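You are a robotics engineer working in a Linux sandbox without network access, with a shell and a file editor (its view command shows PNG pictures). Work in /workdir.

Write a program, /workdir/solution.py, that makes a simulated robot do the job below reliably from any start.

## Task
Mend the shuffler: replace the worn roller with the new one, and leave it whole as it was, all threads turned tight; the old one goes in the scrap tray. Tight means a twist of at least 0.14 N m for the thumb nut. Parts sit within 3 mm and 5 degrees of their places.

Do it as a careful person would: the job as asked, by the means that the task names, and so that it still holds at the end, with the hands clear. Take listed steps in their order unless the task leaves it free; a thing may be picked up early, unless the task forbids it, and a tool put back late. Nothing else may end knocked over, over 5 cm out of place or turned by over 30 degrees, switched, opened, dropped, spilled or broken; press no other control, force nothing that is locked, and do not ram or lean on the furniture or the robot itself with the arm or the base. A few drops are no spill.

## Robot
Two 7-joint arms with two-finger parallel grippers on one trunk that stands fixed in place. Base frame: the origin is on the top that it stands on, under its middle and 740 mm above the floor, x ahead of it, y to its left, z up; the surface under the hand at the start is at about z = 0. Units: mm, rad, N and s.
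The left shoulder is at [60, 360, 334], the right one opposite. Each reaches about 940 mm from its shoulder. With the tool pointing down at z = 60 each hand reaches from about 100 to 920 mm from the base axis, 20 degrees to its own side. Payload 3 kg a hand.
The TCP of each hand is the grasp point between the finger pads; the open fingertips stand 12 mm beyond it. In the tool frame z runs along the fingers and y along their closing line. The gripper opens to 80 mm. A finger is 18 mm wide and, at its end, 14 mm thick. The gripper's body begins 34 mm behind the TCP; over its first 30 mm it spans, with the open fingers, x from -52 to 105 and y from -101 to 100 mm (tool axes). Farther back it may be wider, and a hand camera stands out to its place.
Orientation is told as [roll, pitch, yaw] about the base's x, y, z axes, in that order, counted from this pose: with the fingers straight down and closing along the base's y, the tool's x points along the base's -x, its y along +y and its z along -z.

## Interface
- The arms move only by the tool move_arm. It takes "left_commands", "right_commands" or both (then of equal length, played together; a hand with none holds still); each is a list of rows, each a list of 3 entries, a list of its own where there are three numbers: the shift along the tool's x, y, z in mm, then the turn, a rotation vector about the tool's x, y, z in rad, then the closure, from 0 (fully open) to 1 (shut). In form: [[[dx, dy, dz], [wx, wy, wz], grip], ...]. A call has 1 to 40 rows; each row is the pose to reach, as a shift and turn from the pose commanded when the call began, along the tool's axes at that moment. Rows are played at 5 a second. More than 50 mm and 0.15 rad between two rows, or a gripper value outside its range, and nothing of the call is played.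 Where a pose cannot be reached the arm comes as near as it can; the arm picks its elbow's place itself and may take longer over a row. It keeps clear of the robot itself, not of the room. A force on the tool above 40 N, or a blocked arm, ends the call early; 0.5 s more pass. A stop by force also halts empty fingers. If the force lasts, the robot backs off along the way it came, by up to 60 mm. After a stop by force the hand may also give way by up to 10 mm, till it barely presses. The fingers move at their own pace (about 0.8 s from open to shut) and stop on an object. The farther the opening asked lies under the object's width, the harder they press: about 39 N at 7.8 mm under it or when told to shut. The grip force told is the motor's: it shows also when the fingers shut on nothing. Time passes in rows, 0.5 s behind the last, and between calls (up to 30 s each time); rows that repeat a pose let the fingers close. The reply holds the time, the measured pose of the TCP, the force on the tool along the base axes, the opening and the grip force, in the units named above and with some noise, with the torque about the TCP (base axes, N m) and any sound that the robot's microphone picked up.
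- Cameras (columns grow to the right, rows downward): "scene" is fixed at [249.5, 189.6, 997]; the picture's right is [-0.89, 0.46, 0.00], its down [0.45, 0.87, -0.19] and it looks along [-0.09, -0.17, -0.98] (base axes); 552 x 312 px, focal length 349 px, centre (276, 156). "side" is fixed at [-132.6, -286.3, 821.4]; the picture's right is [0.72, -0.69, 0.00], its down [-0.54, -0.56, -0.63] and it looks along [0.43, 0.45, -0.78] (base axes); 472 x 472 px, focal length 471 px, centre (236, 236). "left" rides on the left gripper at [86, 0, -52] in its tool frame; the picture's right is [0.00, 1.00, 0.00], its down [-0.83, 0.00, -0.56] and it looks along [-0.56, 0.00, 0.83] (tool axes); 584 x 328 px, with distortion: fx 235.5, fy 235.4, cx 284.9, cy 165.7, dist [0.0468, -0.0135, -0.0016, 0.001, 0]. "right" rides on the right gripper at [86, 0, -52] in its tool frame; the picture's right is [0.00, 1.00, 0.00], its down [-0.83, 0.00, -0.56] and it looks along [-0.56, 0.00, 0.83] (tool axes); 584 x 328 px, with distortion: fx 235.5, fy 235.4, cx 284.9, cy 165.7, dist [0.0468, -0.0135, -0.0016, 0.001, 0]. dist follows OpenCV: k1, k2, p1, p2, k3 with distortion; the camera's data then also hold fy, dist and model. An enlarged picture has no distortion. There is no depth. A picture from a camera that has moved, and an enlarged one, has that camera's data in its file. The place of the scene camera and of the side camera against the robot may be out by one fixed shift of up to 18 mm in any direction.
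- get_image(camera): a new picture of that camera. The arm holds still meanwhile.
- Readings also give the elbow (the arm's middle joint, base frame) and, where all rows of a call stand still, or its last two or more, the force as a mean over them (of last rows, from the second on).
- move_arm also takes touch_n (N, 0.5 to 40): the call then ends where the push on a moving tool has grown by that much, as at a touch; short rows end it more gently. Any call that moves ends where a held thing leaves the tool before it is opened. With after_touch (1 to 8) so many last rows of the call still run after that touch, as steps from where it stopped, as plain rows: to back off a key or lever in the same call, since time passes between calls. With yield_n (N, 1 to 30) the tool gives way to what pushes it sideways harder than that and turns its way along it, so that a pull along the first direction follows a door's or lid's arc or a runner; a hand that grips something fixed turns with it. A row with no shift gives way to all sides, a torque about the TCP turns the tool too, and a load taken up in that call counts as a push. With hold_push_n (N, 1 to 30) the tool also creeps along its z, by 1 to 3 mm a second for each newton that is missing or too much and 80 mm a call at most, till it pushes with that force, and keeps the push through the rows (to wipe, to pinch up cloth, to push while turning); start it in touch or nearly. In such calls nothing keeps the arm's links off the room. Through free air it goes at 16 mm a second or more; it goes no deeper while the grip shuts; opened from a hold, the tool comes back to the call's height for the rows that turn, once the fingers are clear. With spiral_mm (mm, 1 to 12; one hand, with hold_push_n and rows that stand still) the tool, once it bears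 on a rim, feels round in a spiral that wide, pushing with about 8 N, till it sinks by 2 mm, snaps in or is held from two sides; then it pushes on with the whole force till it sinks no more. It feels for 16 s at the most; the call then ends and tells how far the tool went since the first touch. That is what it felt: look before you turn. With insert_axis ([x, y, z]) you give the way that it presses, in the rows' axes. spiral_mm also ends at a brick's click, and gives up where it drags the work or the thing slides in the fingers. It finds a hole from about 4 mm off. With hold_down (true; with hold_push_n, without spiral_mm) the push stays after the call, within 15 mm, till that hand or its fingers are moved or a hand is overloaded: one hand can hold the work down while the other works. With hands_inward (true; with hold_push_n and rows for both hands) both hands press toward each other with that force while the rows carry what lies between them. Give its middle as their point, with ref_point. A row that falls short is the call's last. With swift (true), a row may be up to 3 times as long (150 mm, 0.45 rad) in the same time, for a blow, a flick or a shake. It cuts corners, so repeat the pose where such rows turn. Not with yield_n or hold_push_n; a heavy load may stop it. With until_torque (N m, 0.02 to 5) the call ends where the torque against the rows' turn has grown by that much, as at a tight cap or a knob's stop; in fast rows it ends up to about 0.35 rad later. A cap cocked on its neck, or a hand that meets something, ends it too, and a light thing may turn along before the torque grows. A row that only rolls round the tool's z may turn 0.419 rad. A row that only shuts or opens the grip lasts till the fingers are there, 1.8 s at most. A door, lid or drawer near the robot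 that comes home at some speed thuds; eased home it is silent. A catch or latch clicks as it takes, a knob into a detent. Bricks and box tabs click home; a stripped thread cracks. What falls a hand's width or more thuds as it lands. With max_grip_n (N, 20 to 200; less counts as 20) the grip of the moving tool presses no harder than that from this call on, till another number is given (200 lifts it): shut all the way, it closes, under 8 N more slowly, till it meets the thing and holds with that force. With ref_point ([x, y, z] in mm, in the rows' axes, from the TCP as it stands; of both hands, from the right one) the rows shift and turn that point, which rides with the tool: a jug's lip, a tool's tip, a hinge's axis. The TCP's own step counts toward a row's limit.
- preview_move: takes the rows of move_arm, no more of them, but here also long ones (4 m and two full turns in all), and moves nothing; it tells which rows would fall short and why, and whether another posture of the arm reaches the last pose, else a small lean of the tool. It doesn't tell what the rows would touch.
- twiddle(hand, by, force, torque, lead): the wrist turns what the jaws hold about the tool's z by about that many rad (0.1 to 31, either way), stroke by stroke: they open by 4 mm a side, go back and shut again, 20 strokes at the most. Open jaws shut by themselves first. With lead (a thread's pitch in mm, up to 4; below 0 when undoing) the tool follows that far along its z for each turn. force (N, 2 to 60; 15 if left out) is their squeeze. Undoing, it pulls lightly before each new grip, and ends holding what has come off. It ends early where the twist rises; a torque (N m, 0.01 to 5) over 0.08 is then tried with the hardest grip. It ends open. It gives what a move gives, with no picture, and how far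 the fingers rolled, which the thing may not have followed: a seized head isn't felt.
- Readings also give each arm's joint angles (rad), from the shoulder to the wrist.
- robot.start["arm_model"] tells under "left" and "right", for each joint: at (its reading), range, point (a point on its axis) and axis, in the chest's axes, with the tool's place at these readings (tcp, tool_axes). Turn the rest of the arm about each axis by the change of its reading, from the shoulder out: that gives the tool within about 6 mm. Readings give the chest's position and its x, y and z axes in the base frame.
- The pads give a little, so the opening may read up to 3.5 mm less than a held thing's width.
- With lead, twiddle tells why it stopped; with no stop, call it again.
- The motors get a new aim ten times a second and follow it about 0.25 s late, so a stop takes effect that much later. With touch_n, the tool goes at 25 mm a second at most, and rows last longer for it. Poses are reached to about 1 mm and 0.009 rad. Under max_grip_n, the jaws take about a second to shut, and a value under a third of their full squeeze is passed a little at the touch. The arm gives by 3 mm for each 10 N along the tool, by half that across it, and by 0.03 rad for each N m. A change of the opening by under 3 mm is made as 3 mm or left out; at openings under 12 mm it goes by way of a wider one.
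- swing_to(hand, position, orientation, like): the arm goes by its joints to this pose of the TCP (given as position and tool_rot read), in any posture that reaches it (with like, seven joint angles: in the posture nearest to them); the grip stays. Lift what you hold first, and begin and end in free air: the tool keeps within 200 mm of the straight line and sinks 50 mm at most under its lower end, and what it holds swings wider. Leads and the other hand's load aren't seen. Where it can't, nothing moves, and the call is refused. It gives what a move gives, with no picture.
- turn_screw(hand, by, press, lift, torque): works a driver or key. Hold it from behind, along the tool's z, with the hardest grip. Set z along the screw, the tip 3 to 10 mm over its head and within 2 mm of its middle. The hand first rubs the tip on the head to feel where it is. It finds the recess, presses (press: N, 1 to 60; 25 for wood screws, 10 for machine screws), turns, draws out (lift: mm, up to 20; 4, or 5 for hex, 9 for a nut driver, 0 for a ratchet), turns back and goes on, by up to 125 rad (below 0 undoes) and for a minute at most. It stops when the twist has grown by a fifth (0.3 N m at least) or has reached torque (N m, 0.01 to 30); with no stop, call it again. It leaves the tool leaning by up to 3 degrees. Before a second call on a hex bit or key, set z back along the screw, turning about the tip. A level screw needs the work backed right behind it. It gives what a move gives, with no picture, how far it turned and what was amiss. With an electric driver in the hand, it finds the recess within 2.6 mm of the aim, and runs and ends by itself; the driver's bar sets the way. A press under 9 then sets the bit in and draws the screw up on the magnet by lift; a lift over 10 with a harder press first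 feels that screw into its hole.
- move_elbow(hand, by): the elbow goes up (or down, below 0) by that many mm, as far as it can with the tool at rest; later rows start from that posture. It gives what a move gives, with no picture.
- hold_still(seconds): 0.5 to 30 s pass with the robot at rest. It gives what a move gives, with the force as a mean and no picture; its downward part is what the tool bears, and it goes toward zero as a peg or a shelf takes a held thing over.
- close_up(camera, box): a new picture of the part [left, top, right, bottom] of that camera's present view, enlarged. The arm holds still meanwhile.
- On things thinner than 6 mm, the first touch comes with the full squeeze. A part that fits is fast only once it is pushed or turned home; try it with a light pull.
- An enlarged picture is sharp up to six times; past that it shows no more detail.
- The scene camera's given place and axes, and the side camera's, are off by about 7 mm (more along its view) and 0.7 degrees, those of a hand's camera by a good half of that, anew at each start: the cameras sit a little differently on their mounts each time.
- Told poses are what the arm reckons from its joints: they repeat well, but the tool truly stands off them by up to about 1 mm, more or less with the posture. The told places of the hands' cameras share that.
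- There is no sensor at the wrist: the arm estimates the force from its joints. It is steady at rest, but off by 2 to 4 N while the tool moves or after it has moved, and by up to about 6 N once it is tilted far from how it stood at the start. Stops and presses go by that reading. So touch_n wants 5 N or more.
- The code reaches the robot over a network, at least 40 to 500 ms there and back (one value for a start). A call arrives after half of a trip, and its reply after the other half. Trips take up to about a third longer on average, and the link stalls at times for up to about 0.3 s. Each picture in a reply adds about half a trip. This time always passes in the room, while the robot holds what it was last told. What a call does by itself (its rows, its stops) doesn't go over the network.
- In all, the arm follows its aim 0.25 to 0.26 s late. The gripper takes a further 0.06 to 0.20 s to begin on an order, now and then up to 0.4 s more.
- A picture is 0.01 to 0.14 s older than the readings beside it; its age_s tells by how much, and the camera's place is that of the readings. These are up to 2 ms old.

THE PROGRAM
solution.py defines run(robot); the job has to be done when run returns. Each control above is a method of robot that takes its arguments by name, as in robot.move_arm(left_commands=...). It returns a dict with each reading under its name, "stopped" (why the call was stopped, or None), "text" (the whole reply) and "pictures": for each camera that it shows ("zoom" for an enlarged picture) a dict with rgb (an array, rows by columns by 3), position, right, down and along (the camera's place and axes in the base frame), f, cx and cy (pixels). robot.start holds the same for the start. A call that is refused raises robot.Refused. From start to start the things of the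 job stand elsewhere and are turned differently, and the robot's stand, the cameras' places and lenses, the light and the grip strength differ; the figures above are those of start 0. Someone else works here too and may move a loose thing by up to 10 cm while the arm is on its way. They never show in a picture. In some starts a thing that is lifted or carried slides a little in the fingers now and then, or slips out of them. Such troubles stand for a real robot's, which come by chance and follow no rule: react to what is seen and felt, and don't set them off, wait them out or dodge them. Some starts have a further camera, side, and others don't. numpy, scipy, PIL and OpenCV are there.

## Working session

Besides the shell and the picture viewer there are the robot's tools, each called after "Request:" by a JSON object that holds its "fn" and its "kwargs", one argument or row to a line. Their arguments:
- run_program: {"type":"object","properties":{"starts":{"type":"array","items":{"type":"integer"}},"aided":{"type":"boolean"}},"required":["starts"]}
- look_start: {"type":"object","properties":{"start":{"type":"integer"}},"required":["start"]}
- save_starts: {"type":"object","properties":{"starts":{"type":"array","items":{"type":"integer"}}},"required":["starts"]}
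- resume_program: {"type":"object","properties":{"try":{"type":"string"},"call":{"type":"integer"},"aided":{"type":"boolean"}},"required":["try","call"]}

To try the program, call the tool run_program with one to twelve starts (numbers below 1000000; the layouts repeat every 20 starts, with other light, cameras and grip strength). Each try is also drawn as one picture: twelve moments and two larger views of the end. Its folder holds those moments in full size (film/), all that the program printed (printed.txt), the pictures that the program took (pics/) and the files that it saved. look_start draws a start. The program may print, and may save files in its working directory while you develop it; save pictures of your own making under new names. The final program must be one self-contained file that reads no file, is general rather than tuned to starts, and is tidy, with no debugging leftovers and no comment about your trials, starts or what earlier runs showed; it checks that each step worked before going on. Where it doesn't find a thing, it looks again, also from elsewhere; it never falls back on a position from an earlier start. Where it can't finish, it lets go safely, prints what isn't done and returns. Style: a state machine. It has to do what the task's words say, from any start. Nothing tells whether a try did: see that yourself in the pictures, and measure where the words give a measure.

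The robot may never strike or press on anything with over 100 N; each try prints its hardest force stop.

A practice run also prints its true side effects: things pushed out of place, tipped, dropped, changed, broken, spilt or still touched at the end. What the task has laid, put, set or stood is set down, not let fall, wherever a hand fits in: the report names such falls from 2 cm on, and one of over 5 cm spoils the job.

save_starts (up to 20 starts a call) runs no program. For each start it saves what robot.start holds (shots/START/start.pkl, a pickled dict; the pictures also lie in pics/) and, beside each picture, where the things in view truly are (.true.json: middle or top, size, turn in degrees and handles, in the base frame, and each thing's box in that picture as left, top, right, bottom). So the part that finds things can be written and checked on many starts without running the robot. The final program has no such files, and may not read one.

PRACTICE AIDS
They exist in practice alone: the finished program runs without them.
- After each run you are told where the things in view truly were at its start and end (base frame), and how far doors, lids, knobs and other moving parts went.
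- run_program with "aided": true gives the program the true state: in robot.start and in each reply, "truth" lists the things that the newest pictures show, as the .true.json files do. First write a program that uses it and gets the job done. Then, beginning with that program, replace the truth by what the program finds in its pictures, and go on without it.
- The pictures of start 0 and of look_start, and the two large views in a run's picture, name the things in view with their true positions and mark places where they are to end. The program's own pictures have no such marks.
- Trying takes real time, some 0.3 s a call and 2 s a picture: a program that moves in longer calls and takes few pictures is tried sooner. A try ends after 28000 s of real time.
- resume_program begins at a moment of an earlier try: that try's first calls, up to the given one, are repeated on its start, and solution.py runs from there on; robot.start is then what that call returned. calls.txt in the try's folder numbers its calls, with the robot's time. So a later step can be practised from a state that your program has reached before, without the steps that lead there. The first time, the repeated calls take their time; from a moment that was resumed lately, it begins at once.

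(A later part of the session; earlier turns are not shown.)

View /workdir/v/sc0.png

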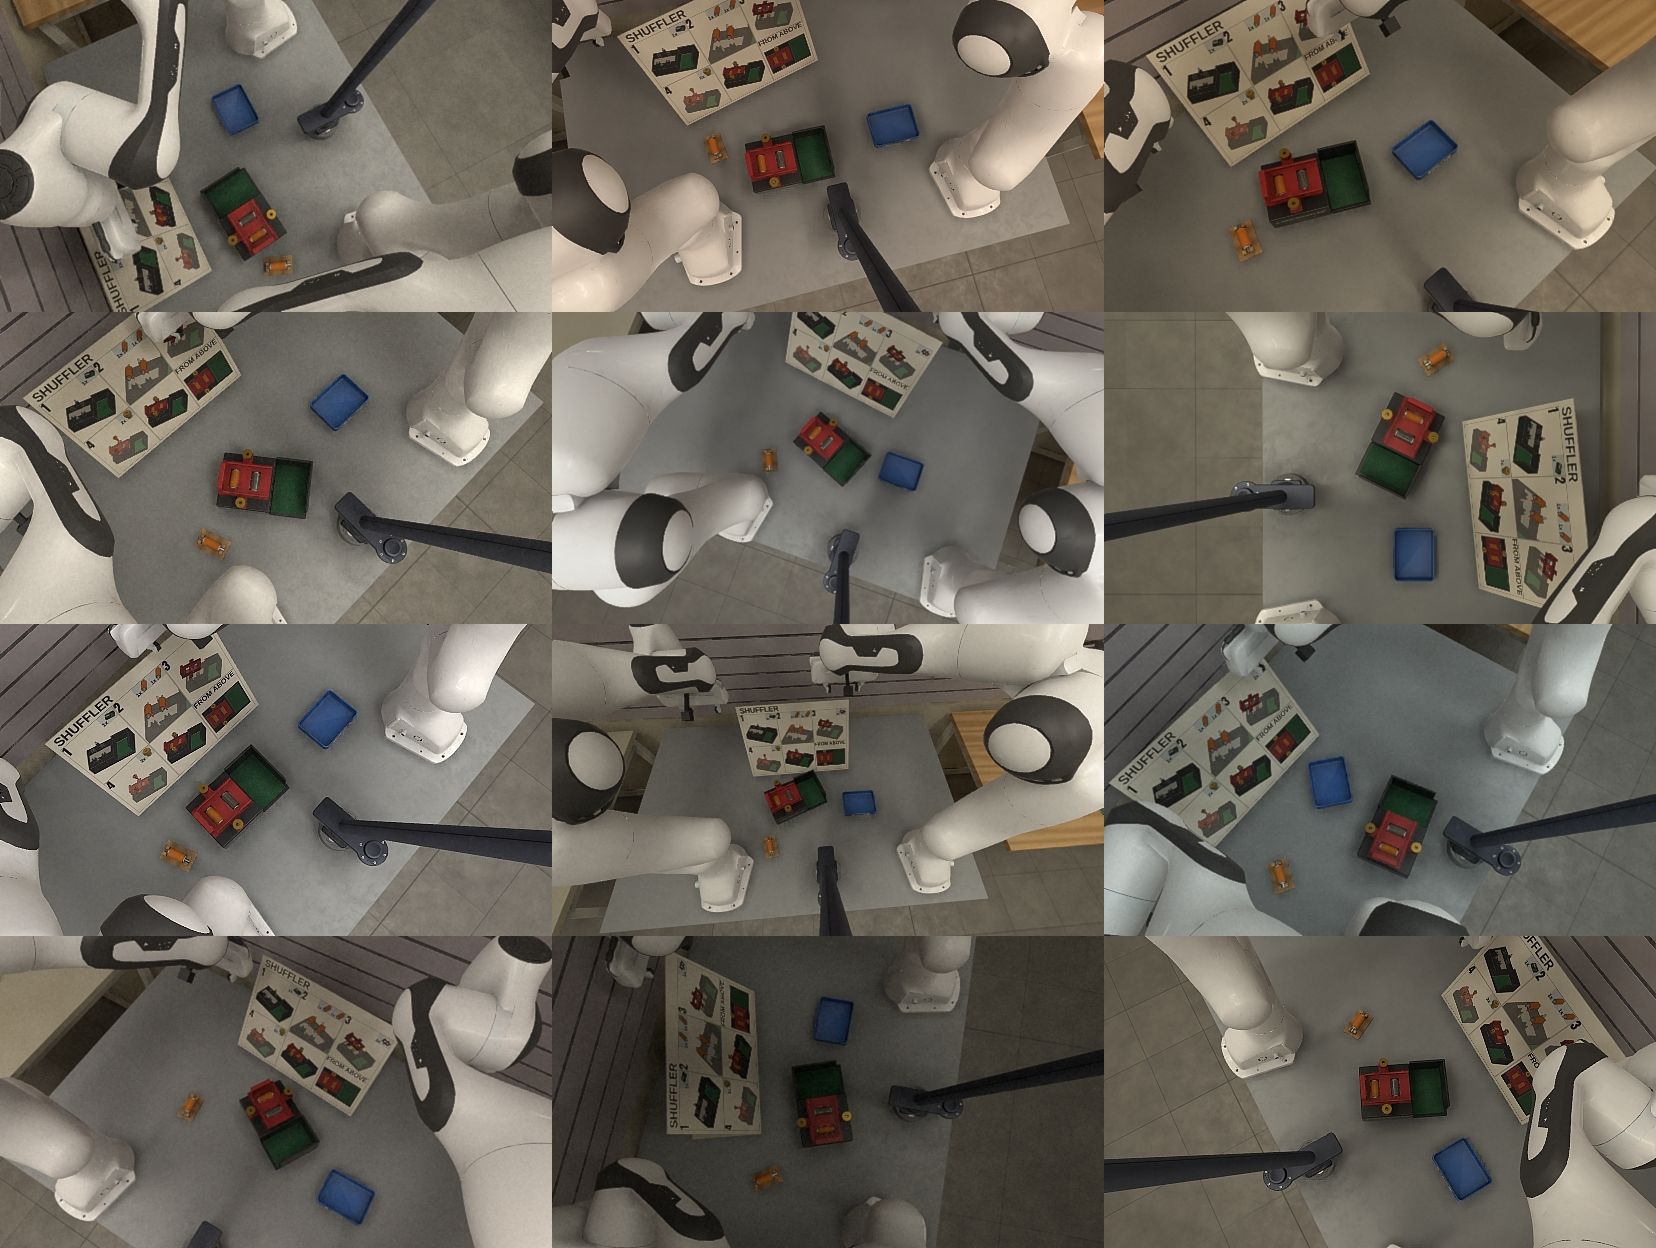

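View /workdir/v/sc1.png

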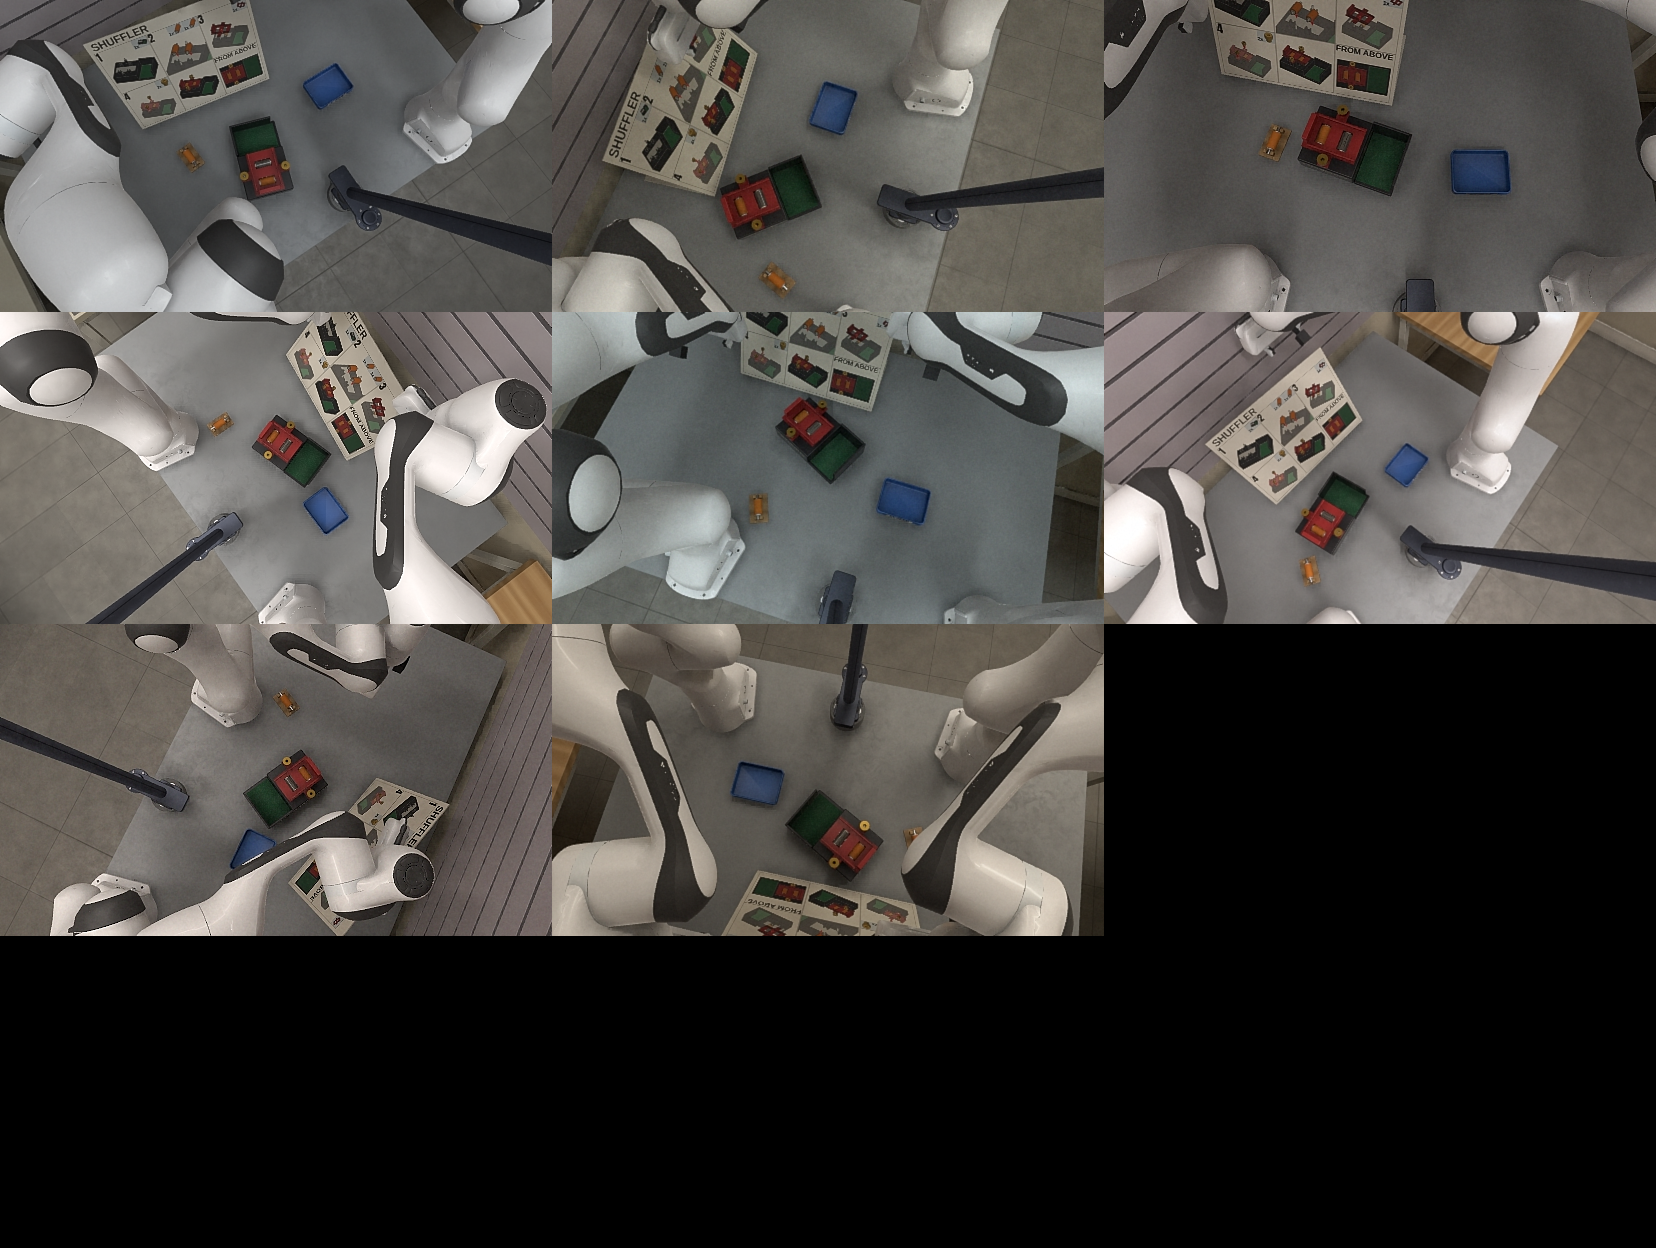

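```bash
cd /workdir; cat > base.py <<'E'
import numpy as np, cv2, pickle
from scipy.spatial.transform import Rotation as Rot
R0=np.diag([-1.,1,-1])
def rpy2R(r): return Rot.from_euler('xyz',r).as_matrix()@R0
def R2rpy(R): return Rot.from_matrix(R@R0).as_euler('xyz')
def down(yaw,pitch=0,roll=0): return Rot.from_euler('z',yaw).as_matrix()@Rot.from_euler('xy',[roll,pitch]).as_matrix()@R0
class Arm:
    def __init__(s,robot,h):
        s.r=robot; s.h=h; s.last=robot.start; s.grip=0. if robot.start[h+'_grip_width']>78 else 1.; s.sync()
    def sync(s):
        s.p=np.array(s.last[s.h+'_position'],float); s.R=rpy2R(s.last[s.h+'_tool_rot'])
    def show(s,tag=''):
        o=s.last;h=s.h
        print(tag,'t',o['t'],'p',o[h+'_position'],'rot',o[h+'_tool_rot'],'F',o[h+'_ft_force'],'T',o[h+'_torque'],'w',o[h+'_grip_width'],o[h+'_gripper_force'],'stop',o['stopped'],'| cmd',np.round(s.p,1))
    def go(s,p=None,R=None,grip=None,step=45,ang=0.14,hold=0,tag='',**kw):
        p=s.p if p is None else np.array(p,float); R=s.R if R is None else R
        if grip is not None: s.grip=grip
        d=s.R.T@(p-s.p); w=Rot.from_matrix(s.R.T@R).as_rotvec()
        n=int(max(1,np.ceil(np.linalg.norm(d)/step),np.ceil(np.linalg.norm(w)/ang)))
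        rows=[[list(d*k/n),list(w*k/n),s.grip] for k in range(1,n+1)]
        rows+=[rows[-1]]*hold
        s.last=s.r.move_arm(**{s.h+'_commands':rows},**kw)
        s.p,s.R=p,R
        if s.last['stopped']: s.sync()
        s.show(tag)
        return s.last
    def call(s,name,**kw):
        s.last=getattr(s.r,name)(hand=s.h,**kw); s.sync(); s.show(name); print(s.last['text'].split('left_position')[0], s.last['text'].split('chest axes')[-1]); return s.last
def truth(o,name): return [t for t in o['truth'] if t['name']==name]
def save(pic,name):
    cv2.imwrite(name+'.png',pic['rgb'][...,::-1]); pickle.dump(pic,open(name+'.pkl','wb'))
E
cat > ex1.py <<'E'
def run(robot):
    print(robot.start['truth'])
    L=Arm(robot,'left'); R=Arm(robot,'right')
    R.go([330,22,300],down(0,-0.3))
    print(R.last['text'], R.last['pictures'].keys())
    o=robot.get_image(camera='right'); print(o['text']); save(o['pictures']['right'],'a_leaf')
    for i,b in enumerate([[130,60,300,180],[220,60,390,180],[290,60,460,180],[130,140,300,260],[220,140,390,260],[290,140,460,260]]):
        o=robot.close_up(camera='right',box=b); save(o['pictures']['zoom'],f'a_leaf{i}')
    print(o['text'],{k:v for k,v in o['pictures']['zoom'].items() if k!='rgb'},o['pictures']['zoom']['rgb'].shape)
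    R.go([400,-300,350],down(0))
    c=np.array([308,178,90.])
    for i,(y,h) in enumerate([(6,100),(-84,100),(51,100),(-39,60),(6,50)]):
        Rm=down(np.radians(y))
        L.go(c+[0,0,h]+Rm[:,0]*(h*0.68-50),Rm)
        o=robot.get_image(camera='left'); save(o['pictures']['left'],f'b{i}')
        o=robot.close_up(camera='left',box=[160,60,420,270]); save(o['pictures']['zoom'],f'bz{i}')
    c=np.array([296,302,19.])
    L.go([296,302,200])
    for i,(y,h) in enumerate([(-22,100),(30,100),(68,100)]):
        Rm=down(np.radians(y))
        L.go(c+[0,0,h]+Rm[:,0]*(h*0.68-50),Rm)
        o=robot.close_up(camera='left',box=[210,110,360,220]); save(o['pictures']['zoom'],f'cz{i}')
E
cat base.py ex1.py > solution.py
```

```text
(no output)
```

Request:
{"fn": "run_program", "kwargs": {
  "starts": [0],
  "aided": true
}}

```text
start 0: the program ran to its end; ended at 35 s after 31 calls; force stops 0; side effects: none; picture: runs/002_start0/film.png
truly, at the start (base frame, mm): card shuffler middle [313.0, 132.0, 46.0], turned -84.0 degrees; card feeder middle [308.0, 178.0, 90.0], turned -84.0 degrees; feed roller middle [305.0, 203.0, 69.0], turned -84.0 degrees; new roller middle [296.0, 302.0, 19.0], turned -112.0 degrees; thumb nut middle [250.0, 172.0, 91.0], turned -84.0 degrees; thumb nut middle [365.0, 185.0, 91.0], turned -84.0 degrees; worn roller middle [310.0, 153.0, 69.0], turned -84.0 degrees; scrap tray top [205.0, -150.0, 4.0], turned -90.0 degrees; leaflet middle [560.0, 22.0, 133.0], turned -90.0 degrees; roller rest middle [296.0, 302.0, 11.0], turned -112.0 degrees
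truly, at the end (base frame, mm): card shuffler middle [313.0, 132.0, 46.0], turned -84.0 degrees; card feeder middle [308.0, 178.0, 90.0], turned -84.0 degrees; feed roller middle [305.0, 203.0, 69.0], turned -84.0 degrees; new roller middle [296.0, 302.0, 19.0], turned -112.0 degrees; thumb nut middle [250.0, 172.0, 91.0], turned -84.0 degrees; thumb nut middle [365.0, 185.0, 91.0], turned -84.0 degrees; worn roller middle [310.0, 153.0, 69.0], turned -84.0 degrees; scrap tray top [205.0, -150.0, 4.0], turned -90.0 degrees; roller rest middle [296.0, 302.0, 11.0], turned -112.0 degrees; leaflet middle [560.0, 22.0, 133.0], turned -90.0 degrees; scrap tray middle [205.0, -150.0, 13.0], turned -90.0 degrees
346.1]
left_tool_rot: [0.0, 0.0, 0.0]
left_ft_force: [0.1, 0.3, 0.3]
left_torque: [-0.03, 0.01, 0.02]
left_grip_width: 79.9
left_gripper_force: 0.0
left_joint angles: [-0.065, -0.609, -0.005, 2.616, -0.003, 1.134, -0.066]
left_elbow: [-52.9, 353.1, 640.0]
right_position: [329.3, 22.2, 299.8]
right_tool_rot: [-0.002, -0.3, -0.002]
right_ft_force: [0.4, 2.3, 0.9]
right_torque: [-0.34, 0.09, -0.11]
right_grip_width: 79.9
right_gripper_force: 0.0
right_joint angles: [0.723, -0.279, 0.293, 2.505, -0.253, 0.761, 1.185]
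right_elbow: [35.8, -350.2, 660.1]
right joints allow a turn about the tool's z of: [1.745, -5.061]
chest position: [-0.1, -0.1, 334.0]
chest axes: [[1.0, -0.0001, 0.0], [0.0001, 1.0, 0.0], [0.0, 0.0, 1.0]] dict_keys([])
taken
2.74 times; it has an f, cx and cy of its own {'position': array([232.3,  23. , 323.7]), 'right': array([ 0.0024,  1.    , -0.0015]), 'down': array([ 6.253e-01, -4.000e-04,  7.804e-01]), 'along': array([ 0.7804, -0.0029, -0.6253]), 'f': 644.9, 'cx': 50.8, 'cy': 70.3, 'age_s': 0.11} (327, 584, 3)
 t 6.9 p [398.6, -300.0, 349.7] rot [0.007, 0.0, 0.0] F [1.0, 0.8, 0.6] T [-0.07, 0.28, -0.04] w 79.9 0.0 stop None | cmd [ 400. -300.  350.]
 t 9.2 p [289.6, 176.3, 189.4] rot [0.0, 0.004, 0.103] F [1.2, 1.0, 0.7] T [-0.07, 0.21, 0.05] w 79.9 0.1 stop None | cmd [290.1 176.1 190. ]
 t 13.2 p [306.0, 195.5, 190.1] rot [0.0, -0.002, -1.47] F [-1.0, -1.7, 0.9] T [0.1, -0.11, -0.04] w 79.9 0.1 stop None | cmd [306.1 195.9 190. ]
 t 18.2 p [296.9, 163.6, 189.9] rot [0.002, 0.0, 0.899] F [1.0, 0.3, 0.3] T [-0.09, 0.16, -0.02] w 79.9 0.1 stop None | cmd [296.7 164.  190. ]
 t 22.3 p [315.1, 172.1, 149.7] rot [-0.004, 0.003, -0.681] F [-0.7, 0.5, 2.2] T [-0.18, -0.02, -0.11] w 79.9 0.0 stop None | cmd [315.1 172.2 150. ]
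 t 25.2 p [323.8, 179.7, 140.0] rot [-0.004, 0.002, 0.105] F [0.2, 0.0, -0.8] T [-0.05, 0.04, -0.07] w 79.9 0.0 stop None | cmd [323.9 179.7 140. ]
 t 28.1 p [300.0, 284.0, 190.8] rot [-0.005, 0.0, 0.105] F [-0.1, 0.2, 0.3] T [-0.12, 0.02, -0.24] w 79.9 0.0 stop None | cmd [296. 302. 200.]
 t 29.1 p [299.8, 283.9, 190.9] rot [-0.004, 0.002, 0.105] F [0.0, 0.1, 0.2] T [-0.11, 0.02, -0.24] w 79.9 0.1 stop None | cmd [279.3 308.7 119. ]
 t 31.8 p [309.0, 270.2, 190.9] rot [0.005, -0.004, 1.016] F [1.0, 0.5, 0.5] T [-0.08, 0.23, -0.04] w 79.9 0.1 stop None | cmd [280.4 293.  119. ]
 t 34.1 p [320.1, 267.4, 191.0] rot [0.0, -0.001, 1.677] F [-1.1, 1.6, -0.1] T [-0.29, -0.04, -0.15] w 79.9 0.1 stop None | cmd [289.3 285.3 119. ]
```

```bash
cd /workdir; ls -R runs | head -80; cat runs/002_start0/printed.txt | cut -c1-400 | head -40; cat runs/002_start0/calls.txt
```

```text
runs:
002_start0

runs/002_start0:
a_leaf.pkl
a_leaf.png
a_leaf0.pkl
a_leaf0.png
a_leaf1.pkl
a_leaf1.png
a_leaf2.pkl
a_leaf2.png
a_leaf3.pkl
a_leaf3.png
a_leaf4.pkl
a_leaf4.png
a_leaf5.pkl
a_leaf5.png
b0.pkl
b0.png
b1.pkl
b1.png
b2.pkl
b2.png
b3.pkl
b3.png
b4.pkl
b4.png
bz0.pkl
bz0.png
bz1.pkl
bz1.png
bz2.pkl
bz2.png
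bz3.pkl
bz3.png
bz4.pkl
bz4.png
calls.txt
cz0.pkl
cz0.png
cz1.pkl
cz1.png
cz2.pkl
cz2.png
film
film.png
pics
printed.txt
solution.py

runs/002_start0/film:
00_0s.png
01_7s.png
02_7s.png
03_13s.png
04_13s.png
05_18s.png
06_18s.png
07_25s.png
08_25s.png
09_32s.png
10_32s.png
11_35s.png

runs/002_start0/pics:
000_left.json
000_left.png
000_right.json
000_right.png
000_scene.json
000_scene.png
000_side.json
000_side.png
002_right.json
002_right.png
003_zoom.json
003_zoom.png
004_zoom.json
004_zoom.png
[{'name': 'card shuffler', 'centre': [313.0, 132.0, 46.0], 'size': [220.0, 136.0, 91.0], 'yaw': -84.0, 'tilt': 0, 'foot_top_z': [0.0, 91.0]}, {'name': 'card feeder', 'centre': [308.0, 178.0, 90.0], 'size': [120.0, 136.0, 30.0], 'yaw': -84.0, 'tilt': 0, 'foot_top_z': [75.0, 105.0]}, {'name': 'feed roller', 'centre': [305.0, 203.0, 69.0], 'size': [22.0, 68.0, 22.0], 'yaw': -84.0, 'tilt': 9, 'foot_to
 t 1.6 p [329.3, 22.2, 299.8] rot [-0.002, -0.3, -0.002] F [0.4, 2.3, 0.9] T [-0.34, 0.09, -0.11] w 79.9 0.0 stop None | cmd [330.  22. 300.]
t: 1.6
left_position: [417.1, 385.2, 346.1]
left_tool_rot: [0.0, 0.0, 0.0]
left_ft_force: [0.1, 0.3, 0.3]
left_torque: [-0.03, 0.01, 0.02]
left_grip_width: 79.9
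left_gripper_force: 0.0
left_joint angles: [-0.065, -0.609, -0.005, 2.616, -0.003, 1.134, -0.066]
left_elbow: [-52.9, 353.1, 640.0]
right_position: [329.3, 22.2, 299.8]
right_tool_rot: [-0.002, -0.3, -0.002]
right_ft_force: [0.4, 2.3, 0.9]
right_torque: [-0.34, 0.09, -0.11]
right_grip_width: 79.9
right_gripper_force: 0.0
right_joint angles: [0.723, -0.279, 0.293, 2.505, -0.253, 0.761, 1.185]
right_elbow: [35.8, -350.2, 660.1]
right joints allow a turn about the tool's z of: [1.745, -5.061]
chest position: [-0.1, -0.1, 334.0]
chest axes: [[1.0, -0.0001, 0.0], [0.0001, 1.0, 0.0], [0.0, 0.0, 1.0]] dict_keys([])
taken
2.74 times; it has an f, cx and cy of its own {'position': array([232.3,  23. , 323.7]), 'right': array([ 0.0024,  1.    , -0.0015]), 'down': array([ 6.253e-01, -4.000e-04,  7.804e-01]), 'along': array([ 0.7804, -0.0029, -0.6253]), 'f': 644.9, 'cx': 50.8, 'cy': 70.3, 'age_s': 0.11} (327, 584, 3)
 t 6.9 p [398.6, -300.0, 349.7] rot [0.007, 0.0, 0.0] F [1.0, 0.8, 0.6] T [-0.07, 0.28, -0.04] w 79.9 0.0 stop None | cmd [ 400. -300.  350.]
 t 9.2 p [289.6, 176.3, 189.4] rot [0.0, 0.004, 0.103] F [1.2, 1.0, 0.7] T [-0.07, 0.21, 0.05] w 79.9 0.1 stop None | cmd [290.1 176.1 190. ]
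 t 13.2 p [306.0, 195.5, 190.1] rot [0.0, -0.002, -1.47] F [-1.0, -1.7, 0.9] T [0.1, -0.11, -0.04] w 79.9 0.1 stop None | cmd [306.1 195.9 190. ]
 t 18.2 p [296.9, 163.6, 189.9] rot [0.002, 0.0, 0.899] F [1.0, 0.3, 0.3] T [-0.09, 0.16, -0.02] w 79.9 0.1 stop None | cmd [296.7 164.  190. ]
 t 22.3 p [315.1, 172.1, 149.7] rot [-0.004, 0.003, -0.681] F [-0.7, 0.5, 2.2] T [-0.18, -0.02, -0.11] w 79.9 0.0 stop None | cmd [315.1 172.2 150. ]
 t 25.2 p [323.8, 179.7, 140.0] rot [-0.004, 0.002, 0.105] F [0.2, 0.0, -0.8] T [-0.05, 0.04, -0.07] w 79.9 0.0 stop None | cmd [323.9 179.7 140. ]
 t 28.1 p [300.0, 284.0, 190.8] rot [-0.005, 0.0, 0.105] F [-0.1, 0.2, 0.3] T [-0.12, 0.02, -0.24] w 79.9 0.0 stop None | cmd [296. 302. 200.]
 t 29.1 p [299.8, 283.9, 190.9] rot [-0.004, 0.002, 0.105] F [0.0, 0.1, 0.2] T [-0.11, 0.02, -0.24] w 79.9 0.1 stop None | cmd [279.3 308.7 119. ]
 t 31.8 p [309.0, 270.2, 190.9] rot [0.005, -0.004, 1.016] F [1.0, 0.5, 0.5] T [-0.08, 0.23, -0.04] w 79.9 0.1 stop None | cmd [280.4 293.  119. ]
 t 34.1 p [320.1, 267.4, 191.0] rot [0.0, -0.001, 1.677] F [-1.1, 1.6, -0.1] T [-0.29, -0.04, -0.15] w 79.9 0.1 stop None | cmd [289.3 285.3 119. ]
1 1.6 s move_arm
2 1.9 s get_image
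3 2.3 s close_up
4 2.7 s close_up
5 3.1 s close_up
6 3.5 s close_up
7 4.0 s close_up
8 4.3 s close_up
9 6.9 s move_arm
10 9.2 s move_arm
11 9.5 s get_image
12 9.9 s close_up
13 13.2 s move_arm
14 13.5 s get_image
15 13.9 s close_up
16 18.2 s move_arm
17 18.5 s get_image
18 18.9 s close_up
19 22.3 s move_arm
20 22.6 s get_image
21 23.0 s close_up
22 25.2 s move_arm
23 25.4 s get_image
24 25.8 s close_up
25 28.1 s move_arm
26 29.1 s move_arm
27 29.3 s close_up
28 31.8 s move_arm
29 32.0 s close_up
30 34.1 s move_arm
31 34.4 s close_up
```

View /workdir/runs/002_start0/film.png

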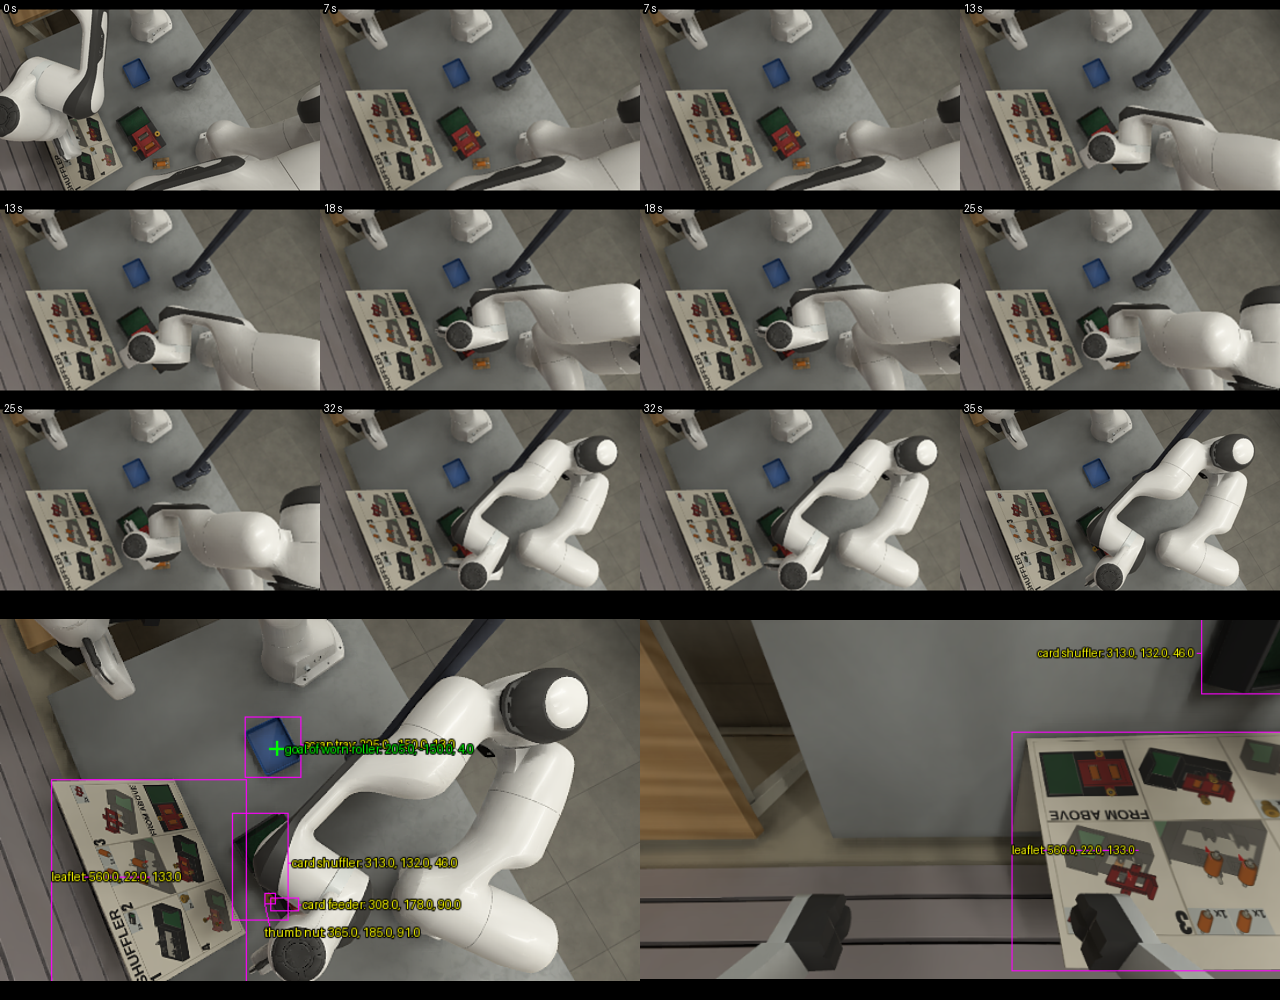

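```bash
cd /workdir; cat > mont.py <<'E'
import sys,cv2,numpy as np
out=sys.argv[1]; nc=int(sys.argv[2]); sc=float(sys.argv[3]); fs=sys.argv[4:]
rot=False;gam=1
if fs[0]=='rot': rot=True; fs=fs[1:]
if fs[0].startswith('g='): gam=float(fs[0][2:]); fs=fs[1:]
ims=[cv2.imread(f) for f in fs]
if rot: ims=[i[::-1,::-1].copy() for i in ims]
ims=[(255*(i/255.)**gam).astype(np.uint8) for i in ims]
ims=[cv2.resize(i,None,fx=sc,fy=sc,interpolation=cv2.INTER_CUBIC if sc>1 else cv2.INTER_AREA) for i in ims]
H=max(i.shape[0] for i in ims);W=max(i.shape[1] for i in ims)
nr=-(-len(ims)//nc)
M=np.zeros((nr*H,nc*W,3),np.uint8)
for k,i in enumerate(ims):
    M[k//nc*H:k//nc*H+i.shape[0],k%nc*W:k%nc*W+i.shape[1]]=i
    cv2.putText(M,fs[k].split('/')[-1][:-4],(k%nc*W+3,k//nc*H+14),0,.5,(0,255,255),1)
cv2.imwrite(out,M)
E
cd runs/002_start0; python3 ../../mont.py ../../v/a.png 3 1.1 rot a_leaf5.png a_leaf4.png a_leaf3.png a_leaf2.png a_leaf1.png a_leaf0.png;  python3 ../../mont.py ../../v/b.png 3 1.3 g=0.7 bz?.png b0.png
```

```text
(no output)
```

View /workdir/v/a.png

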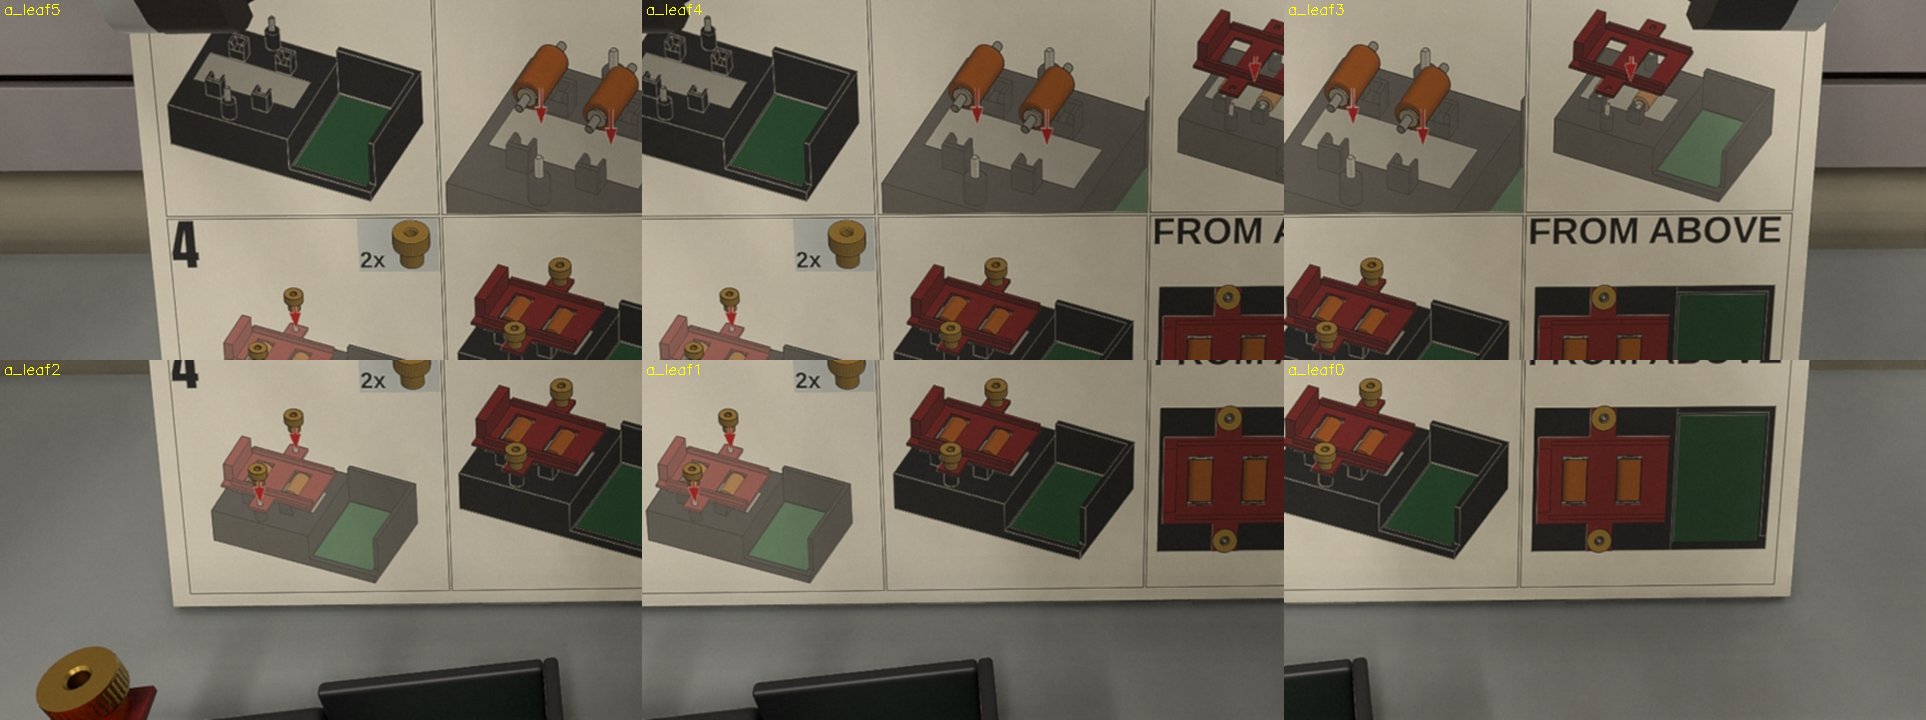

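View /workdir/v/b.png

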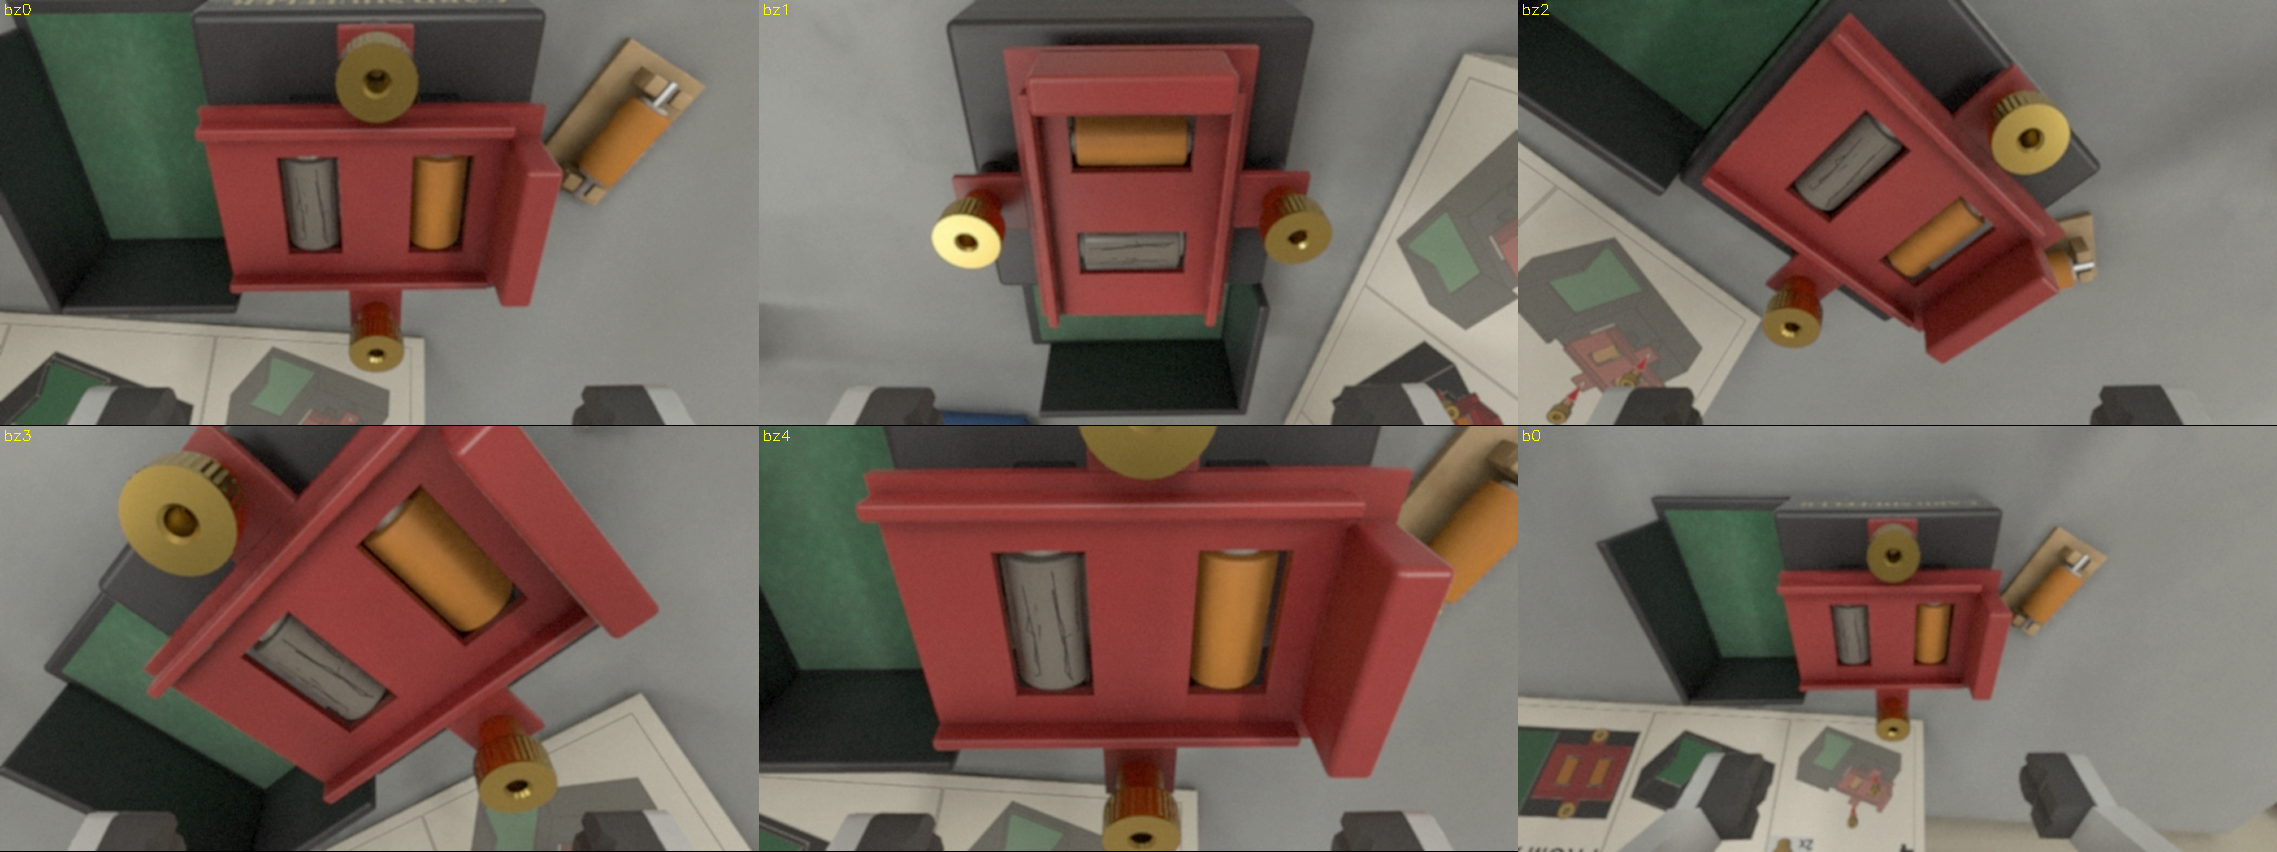

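```bash
cd /workdir; python3 - <<'E'
import pickle,cv2,numpy as np
P=[pickle.load(open(f'shots/{s}/start.pkl','rb'))['pictures'] for s in range(20)]
for s,p in enumerate(P): print(s,p['scene']['position'],p['scene']['f'],p['side']['position'],p['side']['f'],p['right']['f'],p['right']['cx'],p['right']['cy'],p['right']['rgb'].shape,p['right']['dist'])
ims=[cv2.resize(p['side']['rgb'],(400,400)) for p in P]
cv2.imwrite('v/sd.png',np.vstack([np.hstack(ims[r*5:r*5+5]) for r in range(4)])[...,::-1])
E
```

```text
0 [249.5 189.6 997. ] 349.0 [-132.6 -286.3  821.4] 471.3 235.5 284.9 165.7 (328, 584, 3) [ 0.0468 -0.0135 -0.0016  0.001   0.    ]
1 [ -22.7   45.  1045.1] 377.1 [ 425.  -540.6  759.8] 562.6 235.5 284.9 165.7 (328, 584, 3) [ 0.0468 -0.0135 -0.0016  0.001   0.    ]
2 [ 27.1 161.6 906.9] 416.6 [-42.7 897.1 814.7] 648.4 235.5 284.9 165.7 (328, 584, 3) [ 0.0468 -0.0135 -0.0016  0.001   0.    ]
3 [  73.8  193.6 1025.2] 407.7 [-172.5 -333.5  812.2] 501.3 235.5 284.9 165.7 (328, 584, 3) [ 0.0468 -0.0135 -0.0016  0.001   0.    ]
4 [162.6 102.7 999.1] 297.8 [-368.1 -599.3 1377.1] 648.4 235.5 284.9 165.7 (328, 584, 3) [ 0.0468 -0.0135 -0.0016  0.001   0.    ]
5 [214.6  71.9 985.2] 395.3 [ 195.2 -653.9  495.6] 545.3 235.5 284.9 165.7 (328, 584, 3) [ 0.0468 -0.0135 -0.0016  0.001   0.    ]
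6 [  23.3  186.2 1055.8] 426.8 [-176.8 -400.9  814.6] 551.1 235.5 284.9 165.7 (328, 584, 3) [ 0.0468 -0.0135 -0.0016  0.001   0.    ]
7 [-84.   -6.5 870.9] 228.6 [ 462.8 -545.7  707.1] 607.7 235.5 284.9 165.7 (328, 584, 3) [ 0.0468 -0.0135 -0.0016  0.001   0.    ]
8 [  96.6  301.7 1054.6] 411.8 [-150.8 -324.8  796.6] 483.0 235.5 284.9 165.7 (328, 584, 3) [ 0.0468 -0.0135 -0.0016  0.001   0.    ]
9 [  92.8 -141.7  985.2] 356.3 [211.4 592.3 756.2] 486.1 235.5 284.9 165.7 (328, 584, 3) [ 0.0468 -0.0135 -0.0016  0.001   0.    ]
10 [ 197.1  172.8 1038.5] 372.3 [-369.2  394.7 1150.9] 648.4 235.5 284.9 165.7 (328, 584, 3) [ 0.0468 -0.0135 -0.0016  0.001   0.    ]
11 [ 104.9 -146.4  968.1] 374.4 [ 58.  601.9 720.9] 648.4 235.5 284.9 165.7 (328, 584, 3) [ 0.0468 -0.0135 -0.0016  0.001   0.    ]
12 [  48.7  237.6 1041.4] 351.3 [-365.9 -302.3 1163.6] 648.4 235.5 284.9 165.7 (328, 584, 3) [ 0.0468 -0.0135 -0.0016  0.001   0.    ]
13 [152.1 162.9 986.6] 380.8 [  55.1 -853.7  915.8] 648.4 235.5 284.9 165.7 (328, 584, 3) [ 0.0468 -0.0135 -0.0016  0.001   0.    ]
14 [ 77.3  82.7 951.6] 425.7 [ 72.7 728.2 636.5] 613.4 235.5 284.9 165.7 (328, 584, 3) [ 0.0468 -0.0135 -0.0016  0.001   0.    ]
15 [ 231.9   13.7 1010.1] 296.3 [-153.7 -426.9  686.2] 648.4 235.5 284.9 165.7 (328, 584, 3) [ 0.0468 -0.0135 -0.0016  0.001   0.    ]
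16 [ 22.2  40.6 953. ] 357.1 [168.4 715.6 760.9] 532.1 235.5 284.9 165.7 (328, 584, 3) [ 0.0468 -0.0135 -0.0016  0.001   0.    ]
17 [ 44.5 140.6 989.8] 301.3 [284.4 652.3 761.3] 589.8 235.5 284.9 165.7 (328, 584, 3) [ 0.0468 -0.0135 -0.0016  0.001   0.    ]
18 [ 333.9   44.4 1320.9] 428.6 [ -44.7 -244.3  746.1] 533.4 235.5 284.9 165.7 (328, 584, 3) [ 0.0468 -0.0135 -0.0016  0.001   0.    ]
19 [431.1  29.  992.1] 363.8 [ 75.1 660.1 624. ] 564.1 235.5 284.9 165.7 (328, 584, 3) [ 0.0468 -0.0135 -0.0016  0.001   0.    ]
```

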